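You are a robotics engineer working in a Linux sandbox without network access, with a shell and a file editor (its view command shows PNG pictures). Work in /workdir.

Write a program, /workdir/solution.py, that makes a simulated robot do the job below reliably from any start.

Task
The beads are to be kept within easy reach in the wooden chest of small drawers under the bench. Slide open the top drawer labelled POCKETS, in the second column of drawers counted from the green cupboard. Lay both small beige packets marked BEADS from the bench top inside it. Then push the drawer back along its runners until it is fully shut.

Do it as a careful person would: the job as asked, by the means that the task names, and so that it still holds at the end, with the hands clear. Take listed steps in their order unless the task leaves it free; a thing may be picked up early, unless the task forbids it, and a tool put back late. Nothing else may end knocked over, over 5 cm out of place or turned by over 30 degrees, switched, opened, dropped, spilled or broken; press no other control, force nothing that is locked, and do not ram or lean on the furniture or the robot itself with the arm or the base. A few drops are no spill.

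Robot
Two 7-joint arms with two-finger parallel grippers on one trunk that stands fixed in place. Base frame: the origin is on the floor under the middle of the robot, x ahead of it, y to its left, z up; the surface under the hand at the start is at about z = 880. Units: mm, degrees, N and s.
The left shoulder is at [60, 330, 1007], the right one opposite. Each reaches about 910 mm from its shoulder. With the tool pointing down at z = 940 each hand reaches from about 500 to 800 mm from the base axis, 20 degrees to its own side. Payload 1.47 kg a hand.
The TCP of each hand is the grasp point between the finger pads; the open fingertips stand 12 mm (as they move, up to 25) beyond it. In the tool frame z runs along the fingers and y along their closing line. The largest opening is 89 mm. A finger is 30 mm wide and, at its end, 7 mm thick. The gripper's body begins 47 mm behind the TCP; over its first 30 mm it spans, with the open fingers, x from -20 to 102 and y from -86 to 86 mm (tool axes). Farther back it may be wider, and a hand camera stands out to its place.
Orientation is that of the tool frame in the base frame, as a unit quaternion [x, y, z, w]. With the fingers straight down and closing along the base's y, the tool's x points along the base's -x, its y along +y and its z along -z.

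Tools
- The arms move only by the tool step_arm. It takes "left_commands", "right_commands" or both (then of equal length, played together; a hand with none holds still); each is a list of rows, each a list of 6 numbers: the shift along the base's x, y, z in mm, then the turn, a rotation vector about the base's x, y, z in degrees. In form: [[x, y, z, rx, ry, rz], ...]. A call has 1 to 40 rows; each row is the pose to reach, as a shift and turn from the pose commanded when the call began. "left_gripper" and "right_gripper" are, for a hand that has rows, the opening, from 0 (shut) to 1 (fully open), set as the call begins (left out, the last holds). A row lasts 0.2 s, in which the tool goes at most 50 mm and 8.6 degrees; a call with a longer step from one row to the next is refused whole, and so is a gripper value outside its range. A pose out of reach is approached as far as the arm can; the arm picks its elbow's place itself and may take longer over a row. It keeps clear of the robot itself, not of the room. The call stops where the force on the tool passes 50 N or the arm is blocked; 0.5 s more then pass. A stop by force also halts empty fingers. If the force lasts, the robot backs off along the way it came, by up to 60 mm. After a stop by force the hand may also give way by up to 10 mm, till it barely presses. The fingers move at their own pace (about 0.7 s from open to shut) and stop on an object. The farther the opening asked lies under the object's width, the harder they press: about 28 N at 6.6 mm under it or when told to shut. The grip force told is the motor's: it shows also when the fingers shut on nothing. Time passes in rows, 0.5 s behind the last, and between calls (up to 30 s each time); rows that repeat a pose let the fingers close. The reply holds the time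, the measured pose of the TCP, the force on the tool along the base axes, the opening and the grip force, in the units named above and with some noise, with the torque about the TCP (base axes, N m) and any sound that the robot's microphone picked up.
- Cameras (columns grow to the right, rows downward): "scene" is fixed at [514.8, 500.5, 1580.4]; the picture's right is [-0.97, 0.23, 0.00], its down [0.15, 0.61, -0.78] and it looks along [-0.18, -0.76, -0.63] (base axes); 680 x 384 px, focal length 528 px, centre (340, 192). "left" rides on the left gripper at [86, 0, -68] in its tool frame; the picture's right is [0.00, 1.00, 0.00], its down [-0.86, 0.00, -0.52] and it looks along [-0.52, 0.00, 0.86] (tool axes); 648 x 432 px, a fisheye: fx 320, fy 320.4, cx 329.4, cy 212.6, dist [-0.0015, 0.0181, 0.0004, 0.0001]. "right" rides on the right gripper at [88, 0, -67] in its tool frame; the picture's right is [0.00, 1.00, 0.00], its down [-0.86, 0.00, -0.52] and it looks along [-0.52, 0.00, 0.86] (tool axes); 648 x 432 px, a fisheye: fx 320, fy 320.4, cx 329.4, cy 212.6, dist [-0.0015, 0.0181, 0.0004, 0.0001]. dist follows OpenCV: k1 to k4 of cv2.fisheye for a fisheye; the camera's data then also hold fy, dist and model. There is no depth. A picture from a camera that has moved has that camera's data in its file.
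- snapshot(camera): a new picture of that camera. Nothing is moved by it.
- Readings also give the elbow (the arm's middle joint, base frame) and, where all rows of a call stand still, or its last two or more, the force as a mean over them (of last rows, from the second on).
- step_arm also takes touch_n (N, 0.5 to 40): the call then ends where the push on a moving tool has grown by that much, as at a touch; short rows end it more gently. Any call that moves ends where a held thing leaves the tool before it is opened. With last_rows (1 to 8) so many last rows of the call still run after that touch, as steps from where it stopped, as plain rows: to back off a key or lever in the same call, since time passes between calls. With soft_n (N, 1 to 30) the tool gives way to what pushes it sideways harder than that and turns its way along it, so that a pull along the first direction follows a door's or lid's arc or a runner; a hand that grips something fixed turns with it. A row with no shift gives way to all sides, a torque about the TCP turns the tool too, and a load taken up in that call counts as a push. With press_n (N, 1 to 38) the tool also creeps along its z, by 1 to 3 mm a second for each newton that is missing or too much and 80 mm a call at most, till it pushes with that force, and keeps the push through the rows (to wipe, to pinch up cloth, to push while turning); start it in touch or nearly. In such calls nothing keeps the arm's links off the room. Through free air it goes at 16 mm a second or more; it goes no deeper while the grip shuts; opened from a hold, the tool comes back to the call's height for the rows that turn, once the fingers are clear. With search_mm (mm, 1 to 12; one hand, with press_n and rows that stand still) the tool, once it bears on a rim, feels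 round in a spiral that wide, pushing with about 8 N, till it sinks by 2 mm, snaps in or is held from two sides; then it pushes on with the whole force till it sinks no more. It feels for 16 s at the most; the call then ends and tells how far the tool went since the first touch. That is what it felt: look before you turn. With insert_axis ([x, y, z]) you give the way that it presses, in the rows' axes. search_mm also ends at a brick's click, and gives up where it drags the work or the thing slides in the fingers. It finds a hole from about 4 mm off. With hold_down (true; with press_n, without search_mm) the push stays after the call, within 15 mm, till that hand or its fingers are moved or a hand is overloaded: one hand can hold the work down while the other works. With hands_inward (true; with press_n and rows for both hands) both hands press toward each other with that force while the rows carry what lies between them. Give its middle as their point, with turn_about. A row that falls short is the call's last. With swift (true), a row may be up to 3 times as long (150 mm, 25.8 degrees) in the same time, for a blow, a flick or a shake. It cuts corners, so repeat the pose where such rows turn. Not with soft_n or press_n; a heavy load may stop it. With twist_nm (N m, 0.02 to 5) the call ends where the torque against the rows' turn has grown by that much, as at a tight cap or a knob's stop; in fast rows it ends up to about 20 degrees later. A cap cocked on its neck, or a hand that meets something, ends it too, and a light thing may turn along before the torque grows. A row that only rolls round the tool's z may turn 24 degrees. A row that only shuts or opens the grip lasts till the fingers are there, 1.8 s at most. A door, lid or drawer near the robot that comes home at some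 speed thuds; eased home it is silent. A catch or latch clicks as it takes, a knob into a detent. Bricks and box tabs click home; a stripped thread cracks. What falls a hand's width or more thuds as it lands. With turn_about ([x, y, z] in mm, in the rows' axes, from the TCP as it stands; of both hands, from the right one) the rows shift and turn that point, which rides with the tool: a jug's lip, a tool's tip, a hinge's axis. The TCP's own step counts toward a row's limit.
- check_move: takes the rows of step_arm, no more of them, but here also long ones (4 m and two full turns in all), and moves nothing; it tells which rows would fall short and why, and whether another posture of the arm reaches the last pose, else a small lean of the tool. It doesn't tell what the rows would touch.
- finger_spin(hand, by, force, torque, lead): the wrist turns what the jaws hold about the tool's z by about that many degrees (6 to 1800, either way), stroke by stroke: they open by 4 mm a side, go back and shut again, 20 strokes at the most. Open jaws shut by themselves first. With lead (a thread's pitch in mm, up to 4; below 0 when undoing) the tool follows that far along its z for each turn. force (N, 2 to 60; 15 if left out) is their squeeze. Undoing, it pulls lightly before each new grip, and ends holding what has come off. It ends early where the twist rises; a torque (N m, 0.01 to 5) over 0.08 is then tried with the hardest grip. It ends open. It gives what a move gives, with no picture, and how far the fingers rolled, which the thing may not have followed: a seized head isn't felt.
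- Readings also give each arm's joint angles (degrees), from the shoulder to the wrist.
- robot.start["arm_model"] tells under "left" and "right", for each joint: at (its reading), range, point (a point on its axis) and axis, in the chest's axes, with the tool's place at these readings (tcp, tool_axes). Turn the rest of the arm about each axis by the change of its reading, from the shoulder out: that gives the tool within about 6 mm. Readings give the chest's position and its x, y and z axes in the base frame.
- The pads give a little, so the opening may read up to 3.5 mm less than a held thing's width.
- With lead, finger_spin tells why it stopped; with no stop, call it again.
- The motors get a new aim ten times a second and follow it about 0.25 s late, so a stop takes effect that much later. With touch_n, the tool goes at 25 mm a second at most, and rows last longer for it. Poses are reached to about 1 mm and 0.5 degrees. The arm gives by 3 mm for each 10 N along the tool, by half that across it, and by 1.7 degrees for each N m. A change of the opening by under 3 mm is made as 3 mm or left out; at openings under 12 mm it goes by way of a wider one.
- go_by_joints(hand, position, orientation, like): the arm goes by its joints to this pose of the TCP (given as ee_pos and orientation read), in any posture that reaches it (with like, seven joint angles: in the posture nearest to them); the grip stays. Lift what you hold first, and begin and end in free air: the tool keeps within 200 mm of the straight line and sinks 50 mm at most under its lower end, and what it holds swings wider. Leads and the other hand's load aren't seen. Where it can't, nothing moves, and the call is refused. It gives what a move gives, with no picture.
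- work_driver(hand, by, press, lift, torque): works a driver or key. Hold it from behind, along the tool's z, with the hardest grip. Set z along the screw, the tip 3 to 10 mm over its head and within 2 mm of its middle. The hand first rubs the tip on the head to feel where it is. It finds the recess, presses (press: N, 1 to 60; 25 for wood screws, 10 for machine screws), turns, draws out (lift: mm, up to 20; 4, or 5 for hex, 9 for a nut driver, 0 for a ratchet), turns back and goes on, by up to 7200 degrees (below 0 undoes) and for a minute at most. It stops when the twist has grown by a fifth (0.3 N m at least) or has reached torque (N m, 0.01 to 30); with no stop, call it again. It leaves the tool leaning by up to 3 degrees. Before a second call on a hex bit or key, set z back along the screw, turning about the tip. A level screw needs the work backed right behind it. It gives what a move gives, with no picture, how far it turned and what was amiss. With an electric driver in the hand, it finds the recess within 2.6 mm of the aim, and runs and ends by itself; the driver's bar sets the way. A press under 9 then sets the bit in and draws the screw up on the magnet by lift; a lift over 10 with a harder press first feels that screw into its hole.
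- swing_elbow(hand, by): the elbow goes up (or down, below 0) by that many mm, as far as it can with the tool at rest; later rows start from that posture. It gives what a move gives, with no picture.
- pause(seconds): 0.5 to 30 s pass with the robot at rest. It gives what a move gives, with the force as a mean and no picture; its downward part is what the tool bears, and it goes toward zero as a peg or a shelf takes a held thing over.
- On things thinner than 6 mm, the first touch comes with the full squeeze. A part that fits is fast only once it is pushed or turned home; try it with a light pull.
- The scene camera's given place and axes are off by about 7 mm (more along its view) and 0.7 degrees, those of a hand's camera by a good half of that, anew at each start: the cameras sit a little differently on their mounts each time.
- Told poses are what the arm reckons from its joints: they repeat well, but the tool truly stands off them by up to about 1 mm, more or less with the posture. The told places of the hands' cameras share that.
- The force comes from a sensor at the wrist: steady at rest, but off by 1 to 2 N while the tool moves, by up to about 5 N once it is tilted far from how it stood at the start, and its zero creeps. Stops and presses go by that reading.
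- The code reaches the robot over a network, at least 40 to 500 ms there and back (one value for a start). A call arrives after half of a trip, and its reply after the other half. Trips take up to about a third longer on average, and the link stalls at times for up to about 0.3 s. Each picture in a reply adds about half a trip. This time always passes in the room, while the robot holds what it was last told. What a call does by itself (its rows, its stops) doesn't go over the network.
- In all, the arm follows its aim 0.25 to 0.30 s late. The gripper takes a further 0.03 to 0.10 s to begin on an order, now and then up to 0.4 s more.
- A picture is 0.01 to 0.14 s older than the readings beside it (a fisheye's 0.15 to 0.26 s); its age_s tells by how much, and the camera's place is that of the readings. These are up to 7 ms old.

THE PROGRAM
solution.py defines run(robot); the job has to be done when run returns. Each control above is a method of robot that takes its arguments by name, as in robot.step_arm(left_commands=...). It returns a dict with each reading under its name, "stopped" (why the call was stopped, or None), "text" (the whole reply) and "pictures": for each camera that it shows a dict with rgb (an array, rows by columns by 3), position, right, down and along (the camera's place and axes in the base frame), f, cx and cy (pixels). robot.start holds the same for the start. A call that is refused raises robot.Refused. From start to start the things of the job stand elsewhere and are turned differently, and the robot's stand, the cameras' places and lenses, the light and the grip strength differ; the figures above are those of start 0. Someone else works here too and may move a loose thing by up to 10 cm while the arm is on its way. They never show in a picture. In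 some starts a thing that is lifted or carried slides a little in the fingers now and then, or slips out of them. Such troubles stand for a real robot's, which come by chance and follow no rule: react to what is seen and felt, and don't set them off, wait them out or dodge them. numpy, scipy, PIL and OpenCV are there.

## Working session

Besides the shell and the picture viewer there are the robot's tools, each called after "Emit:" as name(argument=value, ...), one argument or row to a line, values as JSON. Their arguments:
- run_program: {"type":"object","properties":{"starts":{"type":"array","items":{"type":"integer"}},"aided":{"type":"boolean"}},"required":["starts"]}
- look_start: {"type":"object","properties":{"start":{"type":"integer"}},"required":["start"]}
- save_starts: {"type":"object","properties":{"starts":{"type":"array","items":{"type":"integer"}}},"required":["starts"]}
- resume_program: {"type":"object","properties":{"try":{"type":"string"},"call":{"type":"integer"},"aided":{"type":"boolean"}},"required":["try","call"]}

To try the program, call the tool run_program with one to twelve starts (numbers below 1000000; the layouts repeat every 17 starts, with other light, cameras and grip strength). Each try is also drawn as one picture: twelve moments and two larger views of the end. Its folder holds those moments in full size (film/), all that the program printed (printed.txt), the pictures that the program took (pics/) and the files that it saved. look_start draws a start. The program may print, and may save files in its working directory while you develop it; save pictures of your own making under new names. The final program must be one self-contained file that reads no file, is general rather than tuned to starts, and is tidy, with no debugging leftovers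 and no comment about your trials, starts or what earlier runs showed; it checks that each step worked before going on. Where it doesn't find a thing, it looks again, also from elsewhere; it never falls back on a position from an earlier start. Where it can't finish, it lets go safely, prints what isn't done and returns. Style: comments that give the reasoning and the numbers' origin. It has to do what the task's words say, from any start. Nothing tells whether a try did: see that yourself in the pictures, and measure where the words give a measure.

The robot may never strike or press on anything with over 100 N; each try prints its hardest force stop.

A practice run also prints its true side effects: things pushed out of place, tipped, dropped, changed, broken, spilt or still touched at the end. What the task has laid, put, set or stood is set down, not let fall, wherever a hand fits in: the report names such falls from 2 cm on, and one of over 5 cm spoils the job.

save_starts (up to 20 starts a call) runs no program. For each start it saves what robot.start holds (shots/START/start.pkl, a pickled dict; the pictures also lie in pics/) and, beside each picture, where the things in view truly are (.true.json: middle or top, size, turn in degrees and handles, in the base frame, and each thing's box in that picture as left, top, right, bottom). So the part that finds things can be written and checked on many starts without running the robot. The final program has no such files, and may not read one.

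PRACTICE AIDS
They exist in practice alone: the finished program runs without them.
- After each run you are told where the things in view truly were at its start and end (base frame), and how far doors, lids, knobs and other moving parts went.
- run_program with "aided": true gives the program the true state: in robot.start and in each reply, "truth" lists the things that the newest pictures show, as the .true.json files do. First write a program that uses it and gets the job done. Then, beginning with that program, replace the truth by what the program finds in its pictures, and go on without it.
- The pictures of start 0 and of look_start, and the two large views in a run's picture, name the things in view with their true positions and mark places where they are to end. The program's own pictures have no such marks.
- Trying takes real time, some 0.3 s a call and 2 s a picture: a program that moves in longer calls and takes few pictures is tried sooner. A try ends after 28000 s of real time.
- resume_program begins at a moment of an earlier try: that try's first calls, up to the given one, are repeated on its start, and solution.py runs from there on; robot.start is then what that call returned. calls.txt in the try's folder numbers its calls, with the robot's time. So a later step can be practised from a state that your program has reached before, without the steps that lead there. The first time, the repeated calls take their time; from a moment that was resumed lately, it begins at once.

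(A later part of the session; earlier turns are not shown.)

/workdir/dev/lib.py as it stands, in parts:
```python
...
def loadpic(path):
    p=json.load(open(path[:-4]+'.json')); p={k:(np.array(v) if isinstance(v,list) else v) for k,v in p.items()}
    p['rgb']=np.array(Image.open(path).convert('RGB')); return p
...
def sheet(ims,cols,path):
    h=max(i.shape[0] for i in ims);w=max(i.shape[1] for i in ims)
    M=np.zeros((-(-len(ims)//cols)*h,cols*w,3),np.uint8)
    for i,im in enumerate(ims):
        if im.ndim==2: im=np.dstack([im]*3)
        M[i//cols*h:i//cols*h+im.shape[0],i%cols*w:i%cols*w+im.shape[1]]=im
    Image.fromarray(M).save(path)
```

```bash
cd /workdir/runs; grep -v check_move 008_start15/log.txt | cut -c1-330 | head -12; for s in 1 12 13; do echo == $s; grep -v check_move 008_start$s/log.txt | cut -c1-200 | awk '/^(left|right)/{n++; if(n>3)next} {print}'; done; cd ../dev; python3 -c "
from lib import *
import glob
fs=[f for s in (1,12,13) for f in sorted(glob.glob(f'/workdir/runs/008_start{s}/pics/*.png'))[3:]]
sheet([loadpic(f)['rgb'] for f in fs[::2]+fs[1::2]],3,'/workdir/m.png')"
```

```text
  [2] 6s l [249.5, 659.6, 1060.1] q[22, -48, -55, 118, -38, 94, -54] F[0.0, 0.3, 0.1] w88.8/0
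  [3] 8s l [250.2, 659.7, 1059.7] q[-49, -19, -9, 121, -3, 78, -87] F[-0.2, 0.2, 0.4] w88.8/0
  [5] 13s r [249.2, -659.1, 1060.0] q[2, -32, -48, 120, -24, 84, -68] F[0.2, 0.1, 0.2] w88.8/0
  [6] 15s r [249.8, -658.4, 1059.3] q[-49, -20, -9, 121, -3, 78, -87] F[-0.2, 0.2, 0.0] w88.8/0
right (1, 0) -51 [536, 389, 456, 431, 410, 395, 383, 376, 372, 470] right hand would fall short: row 14 (row 14: the arm would meet the robot's body; short by 19.0 mm and 0.0 degrees; another posture of the arm reaches the last pose)
right (1, -15) -36 [569, 492, 509, 487, 469, 458, 449, 443, 454, 483] right hand would fall short: row 8, 15, 17, 18 (row 8: the arm would meet the other arm; short by 42.0 mm and 13.0 degrees; another posture of the arm reaches the last pose)
right (1, 15) -36 [510, 307, 425, 394, 367, 347, 331, 320, 297, 458] right hand would fall short: row 13 (row 13: the arm would meet the robot's body; short by 26.0 mm and 0.0 degrees; another posture of the arm reaches the last pose)
right (-1, 0) -28 [536, 389, 456, 431, 410, 395, 383, 376, 372, 470] right hand would fall short: row 8, 9, 10, 11, 12, 13, 14, 15, 16, 17 (row 8: the arm would meet the robot's body; short by 30.0 mm and 10.0 degrees; another posture of the arm reaches the last pose)
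right (-1, -15) -13 [510, 307, 425, 394, 367, 347, 331, 320, 297, 458] right hand would fall short: row 13 (row 13: the arm would meet the robot's body; short by 44.0 mm and 0.0 degrees; another posture of the arm reaches the last pose)
right (-1, 15) -13 [569, 492, 509, 487, 469, 458, 449, 443, 454, 483] right hand would fall short: row 8, 9, 10, 11, 14, 15, 16, 17 (row 8: the arm would meet the other arm; short by 41.0 mm and 15.0 degrees; another posture of the arm reaches the last pose)
left (-1, -15) 47 [420, 268, 327, 292, 261, 239, 222, 211, 218, 322] left hand would fall short: row 12 (row 12: the arm would meet the robot's body; short by 26.0 mm and 0.0 degrees; another posture of the arm reaches the last pose)
left (1, 15) 63 [420, 268, 327, 292, 261, 239, 222, 211, 218, 322] left hand would fall short: row 6, 7, 8, 9, 12 (row 6: the arm would meet the robot's body; short by 20.0 mm and 6.0 degrees; another posture of the arm reaches the last pose)
== 1
  [2] 4s l [250.8, 658.1, 1059.8] q[-51, -19, -7, 121, -2, 78, 92] F[0.1, -0.1, -0.1] w88.8/0
  [3] 6s l [249.6, 658.9, 1060.0] q[-57, -19, -3, 121, -1, 78, 91] F[0.1, -0.3, 0.0] w88.8/0
  [5] 11s r [249.7, -659.8, 1060.1] q[-9, -27, -41, 120, -17, 81, -74] F[0.7, 0.3, -0.1] w88.8/0
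  [6] 12s r [250.0, -658.5, 1059.7] q[-49, -20, -9, 121, -3, 78, -87] F[0.3, 0.1, 0.4] w88.8/0
right (1, 0) -52 [631, 493, 559, 534, 514, 499, 487, 476, 470, 561] right hand would fall short: row 14, 15, 16, 17 (row 14: the arm would meet the other arm; short by 44.0 mm and 0.0 degrees; another
right (1, 15) -37 [603, 411, 524, 494, 470, 450, 434, 420, 397, 549] every row is in reach
right (-1, 0) -28 [631, 493, 559, 534, 514, 499, 487, 476, 470, 561] right hand would fall short: row 8, 9, 14, 15, 16, 17 (row 8: the arm would meet the robot's body; short by 10.0 mm and 3.0 degrees
  [21] 21s r [424.2, 171.4, 819.9] q[33, 36, 35, 117, -117, 58, 55] F[0.4, 2.7, 2.8] w88.8/0
  [23] snap right [] []
  [24] 23s r [483.9, 188.8, 786.5] q[33, 46, 31, 106, -123, 55, 53] F[0.2, 3.0, 2.5] w88.8/0
  [26] snap right [] []
== 12
  [2] 6s l [249.8, 659.4, 1060.6] q[-6, -28, -42, 120, -19, 82, -73] F[0.0, -0.1, 0.1] w88.9/0
  [3] 8s l [250.1, 659.0, 1060.1] q[-49, -20, -10, 121, -3, 78, -87] F[0.1, -0.1, 0.4] w88.9/0
  [5] 10s r [249.7, -659.9, 1059.9] q[-83, -20, 19, 121, 7, 79, 83] F[-0.1, 0.0, -0.2] w88.9/0
  [6] 12s r [249.7, -658.9, 1059.7] q[-59, -19, -1, 121, 0, 78, 90] F[0.0, -0.1, -0.1] w88.9/0
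left (-1, 0) -44 [616, 403, 546, 494, 445, 403, 361, 311, 276, 469] every row is in reach
left (1, 0) -38 [616, 403, 546, 494, 445, 403, 361, 311, 276, 469] every row is in reach
right (1, -15) -37 [400, 349, 330, 322, 313, 309, 314, 331, 353, 359] right hand would fall short: row 5, 6, 7, 8, 9, 10, 11, 12, 13, 14, 15, 16, 17 (row 5: the arm would meet the robot's body; short 
  [20] 21s l [381.4, -217.5, 823.3] q[25, 36, 39, 118, -143, 38, 47] F[0.1, 0.4, 0.0] w88.9/0
  [22] snap left [] []
  [23] 24s l [423.8, -260.5, 787.7] q[29, 49, 36, 102, -145, 36, 41] F[-0.4, 0.1, 0.1] w88.9/0
  [25] snap left [] []
== 13
  [2] 6s l [249.7, 659.7, 1059.7] q[11, -38, -52, 119, -29, 87, -62] F[-0.2, -0.3, -0.3] w88.8/0
  [3] 8s l [250.1, 659.1, 1060.0] q[-49, -20, -9, 121, -3, 78, -87] F[-0.2, 0.1, -0.1] w88.8/0
  [5] 12s r [250.1, -659.7, 1060.4] q[4, -33, -49, 119, -24, 85, -67] F[0.1, 0.2, -0.6] w88.8/0
  [6] 14s r [249.8, -659.5, 1059.6] q[-48, -19, -10, 121, -3, 78, -87] F[0.0, -0.1, 0.3] w88.8/0
left (1, 0) -46 [597, 386, 521, 472, 428, 391, 353, 308, 278, 461] every row is in reach
left (-1, 0) -36 [597, 386, 521, 472, 428, 391, 353, 308, 278, 461] every row is in reach
right (1, 15) -34 [653, 541, 588, 585, 581, 579, 584, 596, 589, 673] right hand would fall short: row 17 (row 17: the arm is stretched; short by 39.0 mm and 6.0 degrees; no clear posture reaches the l
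  [20] 23s l [629.7, 101.8, 823.2] q[-31, 51, 45, 129, -25, -32, 59] F[0.5, 0.1, 0.1] w88.8/0
  [22] snap left [] []
  [23] 25s l [672.9, 59.4, 787.1] q[-21, 61, 42, 114, -21, -30, 56] F[0.3, -0.6, -0.7] w88.8/0
  [25] snap left [] []
```

View /workdir/m.png

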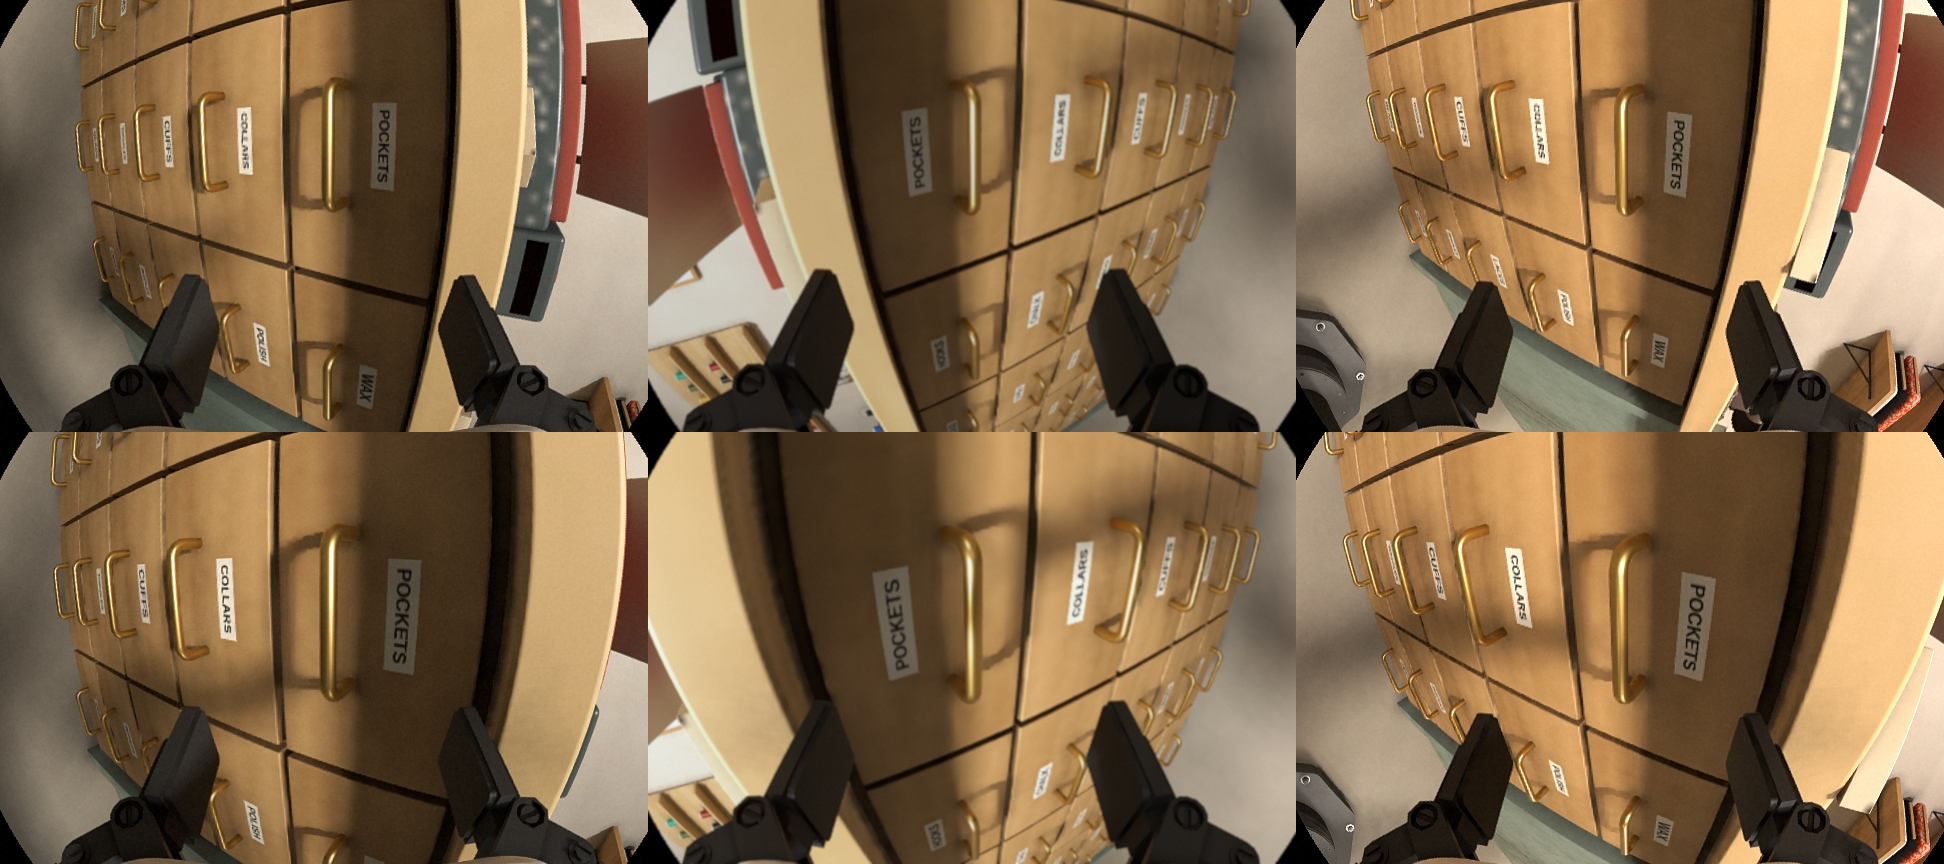

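```bash
cd /workdir/dev; cat build.sh; for f in parts/10_head.py parts/20_see.py; do echo "=== $f"; cat $f; done
```

```text
cd /workdir/dev; cat parts/[1-8]*.py > sol.py
if [ "$1" = final ]; then cp sol.py ../solution.py; else cat sol.py parts/90_debug.py > ../solution.py; fi
python3 -c "import sol"
=== parts/10_head.py
"""Open the POCKETS drawer, lay both BEADS packets in it, and shut it again.

Everything is found with the two hand cameras and by touch; the scene camera is
not used, because the arms often block its view. Units are mm, degrees and N.

Most of the work is done in the *bench frame*: its origin lies on the floor under
the middle of the shut drawer's handle, x points into the bench, y to the left
along it and z up. A *pose* is (x, y, z, yaw, roll, pitch), see tool_axes().
"""
import itertools
from collections import namedtuple

import cv2
import numpy as np
from scipy.ndimage import map_coordinates, maximum_filter
from scipy.spatial.transform import Rotation

# Sizes of the furniture, measured by touch and in rectified pictures.
BENCH_Z = 880.0           # the bench top, as the task gives it
BENCH_THICKNESS = 40.0
EDGE_X = -30.0            # the bench top overhangs the handle's bar
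FRONT_X = 30.0            # the drawer's front stands this far behind the bar
COLUMN_PITCH = 260.5
LABEL_Z = 782.0           # labels of the top row
ROW_PITCH = 151.0
LABEL_SIZE = (70.0, 20.0)
LABEL_OVER_BAR = 39.0
BAR_THICKNESS = 10.0
FLOOR_Z = 699.0           # the drawer's floor
INNER_FRONT_X = 57.0      # inside of the drawer's front wall, from the bar
INNER_HALF_WIDTH = 109.0
PACKET = (80.0, 50.0, 18.0)

# Outline of an open finger as its own camera sees it (tool frame, the +y finger).
FINGER_OUTLINE = np.array([
    [-13.1, 43.9, -25.6], [-13.1, 44.3, 10.0], [14.9, 43.2, 8.0], [15.9, 46.0, 9.6],
    [15.9, 51.4, 9.5], [15.9, 51.5, -5.8], [15.9, 52.4, -7.4], [15.9, 52.6, -27.7]])
FULL_OPENING = 89.0

UP = np.array([0.0, 0.0, 1.0])


class Failed(Exception):
    """A step did not work, also when it was tried again."""


def heading(degrees):
    """The level unit vector at this angle from the x axis."""
    return np.array([np.cos(np.radians(degrees)), np.sin(np.radians(degrees)), 0.0])


def wrap(degrees, period=360.0):
    return (degrees + period / 2) % period - period / 2


def tool_axes(yaw, roll, pitch):
    """The tool's axes as columns. With no roll or pitch the fingers point down and
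    the camera stands out towards heading(yaw). Roll tips them along their closing
    line; pitch then turns them about that line, towards the camera."""
    return Rotation.from_euler("ZXY", [yaw, 180 + roll, pitch], degrees=True).as_matrix()


def tip_length(opening):
    """How far the fingertips stand beyond the TCP: they swing forward as they shut."""
    return float(np.interp(opening, [0, 30, 50, 64, 89], [24.2, 24.2, 22.5, 20.0, 12.0]))


class Frame:
    """A level frame, placed in the base frame."""

    def __init__(self, origin=(0.0, 0.0, 0.0), yaw=0.0):
        self.origin, self.yaw = np.array(origin, float), yaw
        self.axes = np.column_stack([heading(yaw), heading(yaw + 90), UP])

    def to_base(self, points):
        return np.asarray(points, float) @ self.axes.T + self.origin

    def from_base(self, points):
        return (np.asarray(points, float) - self.origin) @ self.axes

    def pose(self, point, yaw, roll=0.0, pitch=0.0):
        """A pose of this frame as a pose of the base frame."""
        return np.r_[self.to_base(point), yaw + self.yaw, roll, pitch]

    def shifted(self, x, y):
        return Frame(self.to_base([x, y, 0.0]), self.yaw)


=== parts/20_see.py
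# ----------------------------------------------------------------------------------
# Pictures
# ----------------------------------------------------------------------------------

class View:
    """One fisheye picture of a hand camera, with the hand's own parts masked."""

    def __init__(self, picture, tcp, axes, opening, mount_error=(0.0, 0.0, 0.0)):
        self.picture, self.tcp, self.axes = picture, tcp, axes
        self.position = picture["position"] + axes @ np.asarray(mount_error)
        self.camera_axes = np.column_stack([picture[k] for k in ("right", "down", "along")])
        # In logarithms, shade and exposure only add a constant.
        self.log = np.log(picture["rgb"].astype(np.float32) + 8)
        self.clear = self._clear_pixels(opening)

    def project(self, points):
        x, y, z = np.moveaxis((points - self.position) @ self.camera_axes, -1, 0)
        off_axis = np.hypot(x, y) + 1e-9
        angle = np.arctan2(off_axis, z)
        bent = angle * np.polyval([*self.picture["dist"][::-1], 1.0], angle ** 2) / off_axis
        return np.stack([self.picture["cx"] + self.picture["f"] * bent * x,
                         self.picture["cy"] + self.picture["fy"] * bent * y], -1)

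    def project_tool(self, points):
        return self.project(self.tcp + points @ self.axes.T)

    def _clear_pixels(self, opening):
        rows, columns = np.indices(self.log.shape[:2])
        # The lens's image circle ends about 350 px from its centre.
        radius = np.hypot(columns - self.picture["cx"], rows - self.picture["cy"])
        clear = (radius < 345).astype(np.float32)
        pad, tip = opening / 2, tip_length(opening)
        finger = ((-17, 18), (pad - 3, pad + 11), (tip - 42, tip))
        linkage = ((-17, 18), (pad - 3, pad + 45), (-70, tip - 38))
        body = ((-30, 30), (-5, 56), (-70, -42))
        for box, side in itertools.product((finger, linkage, body), (1, -1)):
            corners = np.array(list(itertools.product(*box))) * [1, side, 1]
            cv2.fillConvexPoly(clear, cv2.convexHull(self.project_tool(corners).astype(np.int32)), 0)
        return clear

    def sample(self, points):
        """Log colours at a 2-D array of base-frame points, and which of them are seen."""
        pixels = self.project(points).astype(np.float32)
        return (cv2.remap(self.log, pixels, None, cv2.INTER_LINEAR, borderMode=cv2.BORDER_REPLICATE),
                cv2.remap(self.clear, pixels, None, cv2.INTER_LINEAR) > 0.99)


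def paleness(colours):
    """Blue over red: about -0.6 on wood, -0.3 on a packet, 0 on a label, in any shade."""
    return colours[..., 2] - colours[..., 0]


def span(low, high, step):
    return np.arange(low, high + step / 2, step, dtype=float)


def level_grid(xs, ys, z):
    """Points of a level plane as seen from above: x to the right, y growing with the row."""
    return np.stack(np.broadcast_arrays(xs[None, :], ys[:, None], float(z)), -1)


def upright_grid(x, ys, zs):
    return np.stack(np.broadcast_arrays(float(x), ys[None, :], zs[:, None]), -1)


def mount_error(view):
    """How far the camera sits from its told place (tool axes), and how well that fits.

    The error is some 4 mm, too much for a 10 mm bar. The open black fingers are a
    target at a known place: the camera is shifted until their outline lies on a
    step from dark to bright all round.
    """
    points, tangents = [], []
    for side in (1, -1):
        outline = FINGER_OUTLINE * [1, side, 1]
        for a, b in zip(outline, outline[1:]):
            count = max(2, int(np.linalg.norm(b - a) / 1.5))
            points += [a + (b - a) * (i + 0.5) / count for i in range(count)]
            tangents += [(b - a) * side] * count
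    points = np.array(points)
    tangents = view.project_tool(points + 0.01 * np.array(tangents)) - view.project_tool(points)
    outward = tangents[:, ::-1] * [1, -1] / np.linalg.norm(tangents, axis=1)[:, None]
    brightness = cv2.GaussianBlur(view.log.max(axis=2), (0, 0), 0.8)
    error = np.zeros(3)
    for step, count, pixels in ((1.5, 9, 3.0), (0.5, 4, 1.5), (0.2, 3, 1.5)):
        trials = error + step * np.array(list(itertools.product(range(-count, count + 1), repeat=3)))
        at = view.project_tool(points - trials[:, None])
        outside, inside = (map_coordinates(brightness, (at + s * outward).T[::-1], order=1, mode="nearest")
                           for s in (pixels, -pixels))
        fits = np.tanh((outside - inside) / 0.5).mean(axis=0)
        error = trials[fits.argmax()]
    return error, fits.max()


def correlate(image, template, mask, noise):
    """Normalised correlation with a masked template, at every pixel. Contrast below
    `noise` scores low, so that blank wood matches nothing."""
    weights = (mask / mask.sum()).astype(np.float32)
    template = template - (template * weights).sum()
    template /= np.sqrt((template ** 2 * weights).sum())
    image = image - image.mean()
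    variance = cv2.filter2D(image ** 2, -1, weights) - cv2.filter2D(image, -1, weights) ** 2
    return cv2.filter2D(image, -1, (template * weights).astype(np.float32)) / np.sqrt(
        np.maximum(variance, 0) + noise ** 2)


def inside(along, across, length, width, soft):
    """1 within a centred rectangle and 0 outside it, with an edge `soft` mm wide."""
    depth = np.minimum(length / 2 - np.abs(along), width / 2 - np.abs(across))
    return np.clip(0.5 + depth / soft, 0, 1)


def lettering(word, along, up, length, height, blur):
    """Ink (0 to 1) of a centred word in bold capitals, at the given places of its label."""
    ink = np.zeros((200, 900), np.uint8)
    cv2.putText(ink, word, (20, 150), cv2.FONT_HERSHEY_SIMPLEX, 4, 255, 16)
    x, y, w, h = cv2.boundingRect(ink)
    ink = cv2.GaussianBlur(ink.astype(np.float32) / 255, (0, 0), blur * w / length, sigmaY=blur * h / height)
    return map_coordinates(ink, [y - 0.5 + h * (0.5 - up / height), x - 0.5 + w * (0.5 + along / length)], order=1)


# ----------------------------------------------------------------------------------
# Finding the bench, the drawer and the packets
# ----------------------------------------------------------------------------------

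def edge_strength(views, yaw, distances):
    """How much each line across heading(yaw) looks like the bench's front edge.

    Going into the bench the picture turns brighter twice: from the shaded fronts
    to the board's face, and from that to its top. Steps are capped, so that length
    counts rather than contrast.
    """
    frame, strength = Frame(yaw=yaw), np.zeros(len(distances))
    for view in views:
        camera = frame.from_base(view.position)
        for z in (BENCH_Z, BENCH_Z - BENCH_THICKNESS):
            line = frame.to_base(level_grid(distances, camera[1] + span(-400, 400, 20), z))
            (near, near_seen), (far, far_seen) = (view.sample(line + s * frame.axes[:, 0]) for s in (-2.5, 2.5))
            wood = paleness(far) < -0.15
            steps = np.tanh((far - near)[..., 0] / 0.15) * (near_seen & far_seen & wood)
            strength += steps.sum(axis=0) * ((distances > camera[0]) | (z == BENCH_Z))
    return strength


def find_bench(views):
    """A frame whose x axis meets the bench edge squarely at EDGE_X, or None."""
    yaw, distance = 0.0, 600.0
    for yaws, distances in ((span(-75, 75, 1.0), span(-400, 400, 4.0)),
                            (span(-1.5, 1.5, 0.1), span(-16, 16, 0.5))):
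        table = np.array([edge_strength(views, yaw + a, distance + distances) for a in yaws])
        row, column = np.unravel_index(table.argmax(), table.shape)
        yaw, distance = yaw + yaws[row], distance + distances[column]
    # One edge seen over a third of the searched length is the least to go by.
    return Frame(heading(yaw) * (distance - EDGE_X), yaw) if table.max() > 14 else None


def find_column(views, bench):
    """y of the second column of drawers from the green cupboard, or None.

    The white labels give the columns' places, and the colour of the fronts tells
    where the cupboard ends and the chest begins.
    """
    step = 2.0
    ys, zs = span(-1400, 1400, step), span(420, 800, step)
    rows = [np.abs(zs - (LABEL_Z - i * ROW_PITCH)).argmin() for i in range(3)]
    along, up = np.meshgrid(span(-50, 50, step), span(-18, 18, step))
    label = inside(along, up, *LABEL_SIZE, soft=6)
    labels, green, wood, seen = np.zeros((4, len(ys)))
    for view in views:
        if bench.from_base(view.position)[0] > EDGE_X - 100:
            continue  # the bench top hides the fronts from here
        colours, clear = view.sample(bench.to_base(upright_grid(FRONT_X, ys, zs)))
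        match = correlate(paleness(colours), label, np.ones_like(label), 0.05) * clear
        labels += (np.maximum(maximum_filter(match, (9, 1))[rows], 0) ** 2).sum(axis=0)
        clear &= (zs < 680)[:, None]  # higher up, the overhang may be in the way
        greenness = colours[..., 1] - colours[..., 0]
        green += ((greenness > -0.06) & clear).sum(axis=0)
        wood += ((greenness < -0.13) & clear).sum(axis=0)
        seen += clear.sum(axis=0)

    def share(counts, low, high):
        part = (ys > min(low, high)) & (ys < max(low, high))
        return counts[part].sum() / (seen[part].sum() + 1000)

    comb = sum(np.interp(ys + i * COLUMN_PITCH, ys, labels) for i in range(-5, 6))
    phase = ys[np.where(np.abs(ys) <= COLUMN_PITCH / 2, comb, 0).argmax()]
    best, found = 0.0, None
    for y, towards in itertools.product(phase + COLUMN_PITCH * span(-3, 3, 1), (-1, 1)):
        border = y + towards * 1.5 * COLUMN_PITCH
        cupboard, chest = share(green, border, border + towards * 400), share(wood, y, border)
        if min(cupboard, chest) > 0.4 and cupboard + chest > best:
            best, found = cupboard + chest, y
    return found


Packet = namedtuple("Packet", "centre yaw score")


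def packet_match(colours, step, yaw):
    """Match, at every pixel of a level grid, with a packet whose length lies along
    heading(yaw): a pale top, a white label of 67 x 32 mm, and on that the word, 55 x
    11 mm and 4 mm off the middle. Both colour and word have to fit."""
    x, y = np.meshgrid(*[span(-60, 60, step)] * 2)
    (c, s, _), (length, width, _) = heading(yaw), PACKET
    along, up = c * x + s * y, c * y - s * x
    pale = inside(along, up, length, width, 3) + inside(along, up, 67, 32, 3)
    colour = correlate(paleness(colours), pale, inside(along, up, length + 14, width + 14, step), 0.02)
    ink = lettering("BEADS", along, up - 4, 55, 11, max(1.0, step))
    word = correlate(colours[..., 1], -ink, inside(along, up, 66, 31, step), 0.02)
    return np.sqrt(np.maximum(colour, 0) * np.maximum(word, 0))


def find_packets(view, bench, xs, ys, floor):
    """The packets that lie at height `floor` within the ranges xs and ys, best first."""
    top = floor + PACKET[2]
    grid = level_grid(span(xs[0] - 40, xs[1] + 40, 2.0), span(ys[0] - 40, ys[1] + 40, 2.0), top)
    colours, clear = view.sample(bench.to_base(grid))
    yaws = span(0, 350, 10)
    matches = np.array([packet_match(colours, 2.0, yaw) for yaw in yaws])
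    best = np.pad((matches.max(axis=0) * clear)[20:-20, 20:-20], 20)
    peaks = np.argwhere((best == maximum_filter(best, 21)) & (best > 0.55))
    packets = []
    for row, column in peaks:
        close = level_grid(span(-56, 56, 1.0), span(-56, 56, 1.0), 0) + grid[row, column]
        colours, _ = view.sample(bench.to_base(close))
        near = yaws[matches[:, row, column].argmax()] + span(-8, 8, 1)
        fine = np.array([packet_match(colours, 1.0, yaw)[50:63, 50:63] for yaw in near])
        turn, i, j = np.unravel_index(fine.argmax(), fine.shape)
        if fine.max() > 0.68:  # packets score about 0.85; felt, film and the press under 0.6
            packets.append(Packet(close[50 + i, 50 + j], near[turn], fine.max()))
    return sorted(packets, key=lambda packet: -packet.score)
```

```bash
cd /workdir/dev; for f in parts/30_hand.py parts/40_job.py parts/90_debug.py lib.py; do echo "=== $f"; cat $f; done; ls /workdir /workdir/runs /workdir/dev
```

```text
=== parts/30_hand.py
# ----------------------------------------------------------------------------------
# Arms
# ----------------------------------------------------------------------------------

# From the arm model: the wrist's pivot lies 247 mm behind the TCP and 76 mm to the
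# side, and upper arm and forearm together are 649 mm long.
WRIST_BACK, WRIST_SIDE, ARM_LENGTH = 247.0, 76.0, 649.0
# A resting hand stands out to its own side, above all that lies on the bench, so that
# neither it nor its elbow is in the other arm's way.
PARK_BEARING, PARK_RADIUS, PARK_Z = 60.0, 380.0, 1060.0


def interpolate(start, poses, step, turn):
    """Poses on the straight way through `poses`, `step` mm and `turn` degrees apart at most."""
    path = []
    for goal in poses:
        change = goal - start
        count = int(np.ceil(max(np.linalg.norm(change[:3]) / step, np.abs(change[3:]).sum() / turn, 1)))
        path += [start + change * (i + 1) / count for i in range(count)]
        start = goal
    return path


class Hand:
    """One arm with its gripper and camera. Its poses are in the base frame.

    Yaw is not wrapped but counts whole turns, so that moving from one yaw to the
    next never takes the wrist through its stop, which lies where the camera points
    back at the shoulder.
    """

    def __init__(self, robot, name):
        self.robot, self.name, self.reply = robot, name, robot.start
        model = robot.start["arm_model"][name]
        self.shoulder = np.add(robot.start["chest position"], model["point"][0])
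        # The first and the last joint are upright at the start; these are their senses.
        self.senses = np.sign([model["axis"][0][2], model["axis"][6][2]])
        wrist = self.senses[1] * self.read("joint angles")[6]
        self.pose = np.r_[self.read("ee_pos"), self.bearing(self.read("ee_pos")) + wrist, 0, 0]
        self.pose = self.measured()
        self.parked = False
        self.mount_error, self.mount_fit = np.zeros(3), 0.0
        self.first_view = self.view_of(robot.start)

    def read(self, what):
        return np.array(self.reply[f"{self.name}_{what}"])

    def axes(self):
        return Rotation.from_quat(self.read("orientation")).as_matrix()

    def measured(self):
        yaw, roll, pitch = Rotation.from_matrix(self.axes() * [1, -1, -1]).as_euler("ZXY", degrees=True)
        return np.r_[self.read("ee_pos"), self.pose[3] + wrap(yaw - self.pose[3]), roll, -pitch]

    def bearing(self, point):
        return np.degrees(np.arctan2(point[1] - self.shoulder[1], point[0] - self.shoulder[0]))

    def wrist_turn(self, pose):
        return pose[3] - self.bearing(pose)

    def wound(self, pose):
        """The same pose, with the count of turns that keeps the wrist within its stops."""
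        return np.r_[pose[:3], self.bearing(pose) + wrap(self.wrist_turn(pose)), pose[4:]]

    def stretch(self, pose):
        """The distance from shoulder to wrist that this pose needs."""
        along = tool_axes(*pose[3:])[:, 2]
        offset = pose[:3] - WRIST_BACK * along - self.shoulder
        return np.hypot(offset @ along, np.linalg.norm(np.cross(offset, along)) - WRIST_SIDE)

    def view_of(self, reply):
        """The reply's picture. The mount is measured anew until the fingers' outline
        was seen well, since a dark ground may hide part of it."""
        state = (reply["pictures"][self.name], self.read("ee_pos"), self.axes(), self.read("width"))
        if self.mount_fit < 0.75 and self.read("width") > FULL_OPENING - 1:
            error, fit = mount_error(View(*state))
            if fit > max(self.mount_fit, 0.5):
                self.mount_error, self.mount_fit = error, fit
        return View(*state, self.mount_error)

    def look(self):
        self.reply = self.robot.pause(seconds=0.5)  # a picture is up to 0.26 s old
        return self.view_of(self.robot.snapshot(camera=self.name))

    def commands(self, path):
        back = tool_axes(*self.pose[3:]).T
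        turns = [Rotation.from_matrix(tool_axes(*pose[3:]) @ back).as_rotvec(degrees=True) for pose in path]
        rows = [np.r_[pose[:3] - self.pose[:3], turn].tolist() for pose, turn in zip(path, turns)]
        return {f"{self.name}_commands": rows}

    def can_reach(self, poses):
        """Whether the arm gets through these poses without meeting a limit or the robot."""
        step, turn = 120.0, 25.0
        while len(path := interpolate(self.pose, poses, step, turn)) > 40:
            step, turn = 1.3 * step, 1.3 * turn
        try:
            return "fall short" not in self.robot.check_move(**self.commands(path))["text"]
        except self.robot.Refused:
            return False

    def move(self, *poses, step=40.0, turn=8.0, opening=None, touch=None):
        """Go through the poses, `step` mm to a row of 0.2 s. False if the move ended
        early: by a touch of `touch` N, a stop, a lost load or the arm's limits."""
        self.parked = False
        options = {} if touch is None else {"touch_n": touch}
        if opening is not None:
            options[f"{self.name}_gripper"] = min(opening / FULL_OPENING, 1.0)
        path = interpolate(self.pose, poses, step, turn)
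        while path:
            # A row's turn is counted from the call's start: keep it under half a turn.
            count = sum(np.abs(pose[3:] - self.pose[3:]).sum() < 170 for pose in path[:40])
            part, path = path[:count], path[count:]
            self.reply = self.robot.step_arm(**self.commands(part), **options)
            self.pose = part[-1]
            if self.reply["stopped"] or "out of reach" in self.reply["text"]:
                self.pose[3] = min(part, key=lambda pose: np.linalg.norm(pose[:3] - self.read("ee_pos")))[3]
                self.pose = self.measured()
                return False
            options.pop(f"{self.name}_gripper", None)
        return True

    def go(self, *poses, **options):
        """A move through free air, which has to arrive."""
        if not self.move(*poses, **options):
            raise Failed(f"the {self.name} hand did not get there: {self.reply['stopped'] or 'out of reach'}")
        # After a stop, the robot's aim may differ from what was assumed here.
        if np.linalg.norm(self.read("ee_pos") - self.pose[:3]) > 2.0:
            self.reply = self.robot.pause(seconds=0.5)
            self.pose = self.measured()
            self.move(poses[-1], step=10.0)

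    def shifted(self, shift):
        return self.pose + np.r_[shift, 0, 0, 0]

    def grip(self, opening):
        """Set the fingers, wait for them, and return the opening that they reached."""
        self.move(*[self.pose] * 3, opening=opening)
        return float(self.read("width"))

    def park(self):
        """Go to the resting place, with the elbow straight above the shoulder."""
        if self.parked:
            return
        bearing = PARK_BEARING * np.sign(self.shoulder[1])
        wrist = np.clip(self.wrist_turn(self.pose), -90, 90)
        place = np.r_[(self.shoulder + PARK_RADIUS * heading(bearing))[:2], PARK_Z, bearing + wrist, 0, 0]
        if self.can_reach([place]):
            self.move(place)  # the straight way is the one known to be free
        quaternion = Rotation.from_matrix(tool_axes(*place[3:])).as_quat()
        like = [self.senses[0] * bearing, 0, 0, 100, 0, 80, self.senses[1] * wrist]
        self.reply = self.robot.go_by_joints(hand=self.name, position=place[:3].tolist(),
                                             orientation=quaternion.tolist(), like=[float(q) for q in like])
        self.pose = place
        if np.linalg.norm(self.read("ee_pos") - place[:3]) > 20:
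            self.pose = self.measured()
            raise Failed(f"the {self.name} hand did not get to its resting place")
        self.parked = True


=== parts/40_job.py
# ----------------------------------------------------------------------------------
# The job
# ----------------------------------------------------------------------------------

PULL = 280.0
BAR_DEPTH = 10.0
BAR_Z = LABEL_Z - LABEL_OVER_BAR

HandleGrip = namedtuple("HandleGrip", "hand side pitch")


class Job:
    def __init__(self, robot):
        self.robot = robot
        self.hands = [Hand(robot, name) for name in ("left", "right")]
        self.bench = None
        self.bar_z = BAR_Z

    def handle_pose(self, grip, pulled, back=0.0):
        slope = np.interp(pulled, [50, 200], [30, 55])
        angles = (90.0 * grip.side, (slope - 90) * grip.side, grip.pitch)
        point = np.array([-pulled, 0, self.bar_z]) - (BAR_DEPTH + back) * tool_axes(*angles)[:, 2]
        return grip.hand.wound(self.bench.pose(point, *angles))

    def above(self, pose):
        return np.r_[pose[:2], 1020.0, pose[3], 0, 0]

    def choose_handle_grip(self):
        options = []
        for hand, side, pitch in itertools.product(self.hands, (1, -1), (0, 15, -15)):
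            grip = HandleGrip(hand, side, pitch)
            poses = [self.handle_pose(grip, pulled) for pulled in np.linspace(0, PULL, 6)]
            stretches = [hand.stretch(pose) for pose in poses]
            margin = min(ARM_LENGTH - max(stretches), min(stretches) - 230, 60)
            turn = max(abs(hand.wrist_turn(pose)) for pose in poses)
            look, off = self.handle_pose(grip, 0, 150), self.handle_pose(grip, PULL, 50)
            options.append((abs(pitch) + turn / 5 - margin, grip, [self.above(look), look, *poses, off, self.above(off)]))
        options.sort(key=lambda option: option[0])
        for cost, grip, path in options:
            print(grip.hand.name, grip[1:], round(cost), [round(grip.hand.stretch(p)) for p in path], self.robot.check_move(**grip.hand.commands(interpolate(grip.hand.pose, path, 150, 40)))["text"][:230])
        for _, grip, path in options:
            if grip.hand.can_reach(path):
                return grip


def run(robot):
    job = Job(robot)
    views = [hand.first_view for hand in job.hands]
    bench = find_bench(views)
    job.bench = bench.shifted(0, find_column(views, bench))
    for hand in job.hands:
        hand.park()
    grip = job.choose_handle_grip()
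    look = job.handle_pose(grip, 0, 150)
    grip.hand.go(job.above(look), look)
    grip.hand.look()
    grip.hand.go(job.handle_pose(grip, 0, 80))
    grip.hand.look()
=== parts/90_debug.py


# ---- development only ----
import builtins as _b
_log = open("log.txt", "w")
def print(*a):
    _b.print(*a, file=_log, flush=True)
class _Spy:
    def __init__(s, r): s._r = r; s.start = r.start; s.Refused = r.Refused; s.n = 0
    def __getattr__(s, name):
        def call(**k):
            s.n += 1
            try: r = getattr(s._r, name)(**k)
            except s._r.Refused as e:
                print("  [%d] %s REFUSED %s" % (s.n, name, e)); raise
            h = k.get("hand") or k.get("camera") or ("left" if "left_commands" in k else "right" if "right_commands" in k else None)
            extra = [l[:170] for l in r["text"].split("\n") if not l.startswith(("left_", "right_", "chest", "clock", "taken", "every row")) and "joints allow" not in l]
            if name in ("step_arm", "go_by_joints"):
                print("  [%d] %.0fs %s %s q%s F%s w%.1f/%.0f" % (s.n, r["clock"], h[0], np.round(r[h + "_ee_pos"], 1).tolist(), np.round(r[h + "_joint angles"]).astype(int).tolist(), r[h + "_force"], r[h + "_width"], r[h + "_grasp_force"]), *extra)
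            elif name == "snapshot":
                print("  [%d] snap %s" % (s.n, h), [(t["centre"], t["yaw"], t["tilt"]) for t in r.get("truth", []) if "beads" in t["name"]], [t["now"] for t in r.get("truth", []) if t["name"] == "pockets drawer"])
            elif extra: print("  [%d] %s" % (s.n, name), *extra)
            return r
        return call
_run = run
def run(robot):
    _run(_Spy(robot))
=== lib.py
import pickle,json,numpy as np,cv2,sys
from PIL import Image
sys.path.insert(0,'/workdir')
def load(s): return pickle.load(open(f'/workdir/shots/{s}/start.pkl','rb'))
def truth(s):
    T={}
    for c in ['scene','left','right']:
        for t in json.load(open(f'/workdir/shots/{s}/pics/000_{c}.true.json'))['things']:
            T[(t['name'],tuple(t['centre']))]=t
    return list(T.values())
def loadpic(path):
    p=json.load(open(path[:-4]+'.json')); p={k:(np.array(v) if isinstance(v,list) else v) for k,v in p.items()}
    p['rgb']=np.array(Image.open(path).convert('RGB')); return p
def project(p,P):
    d=np.asarray(P,float)-p['position']
    x,y,z=d@p['right'],d@p['down'],d@p['along']
    if p.get('model')=='fisheye':
        r=np.hypot(x,y)+1e-9; t=np.arctan2(r,z); k=p['dist']
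        td=t*(1+k[0]*t**2+k[1]*t**4+k[2]*t**6+k[3]*t**8)
        return np.stack([p['cx']+p['f']*td*x/r,p['cy']+p['fy']*td*y/r],-1)
    z=np.maximum(z,1e-3)
    return np.stack([p['cx']+p['f']*x/z,p['cy']+p['f']*y/z],-1)
def ray(p,uv):
    uv=np.asarray(uv,float)
    a=(uv[...,0]-p['cx'])/p['f']; b=(uv[...,1]-p['cy'])/p.get('fy',p['f'])
    if p.get('model')=='fisheye':
        td=np.hypot(a,b)+1e-12;t=td.copy();k=p['dist']
        for _ in range(12): t=td/(1+k[0]*t**2+k[1]*t**4+k[2]*t**6+k[3]*t**8)
        x,y,z=np.sin(t)*a/td,np.sin(t)*b/td,np.cos(t)
    else:
        n=np.sqrt(a*a+b*b+1);x,y,z=a/n,b/n,1/n
    return x[...,None]*p['right']+y[...,None]*p['down']+z[...,None]*p['along']
def rectify(p,o,ex,ey,w,h):
    j,i=np.meshgrid(np.arange(w),np.arange(h))
    P=np.asarray(o,float)+j[...,None]*np.asarray(ex,float)+i[...,None]*np.asarray(ey,float)
    uv=project(p,P).astype(np.float32)
    return cv2.remap(p['rgb'],uv[...,0],uv[...,1],cv2.INTER_LINEAR)
def frame(s):
    t=[t for t in truth(s) if t['name']=='pockets drawer'][0]
    u=-np.array(t['axis']);u/=np.linalg.norm(u);v=np.cross([0,0,1],u)
    return np.array(t['handles'][0]),u,v
def tri(ps,uvs):
    A=np.zeros((3,3));b=np.zeros(3)
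    for p,uv in zip(ps,uvs):
        d=ray(p,uv);M=np.eye(3)-np.outer(d,d);A+=M;b+=M@p['position']
    return np.linalg.solve(A,b)
def sheet(ims,cols,path):
    h=max(i.shape[0] for i in ims);w=max(i.shape[1] for i in ims)
    M=np.zeros((-(-len(ims)//cols)*h,cols*w,3),np.uint8)
    for i,im in enumerate(ims):
        if im.ndim==2: im=np.dstack([im]*3)
        M[i//cols*h:i//cols*h+im.shape[0],i%cols*w:i%cols*w+im.shape[1]]=im
    Image.fromarray(M).save(path)
/workdir:
dev
m.png
m_left0.png
m_left1.png
m_right0.png
m_right1.png
m_scene0.png
m_scene1.png
pics
runs
shots
solution.py
start0
summ.py

/workdir/dev:
T.npy
a.py
build.sh
calib.py
head.py
kin.py
lib.py
parts
sol.py
t1.py
t2.py

/workdir/runs:
002_start2
003_start2
004_start2
005_start2
008_start1
008_start12
008_start13
008_start15
```

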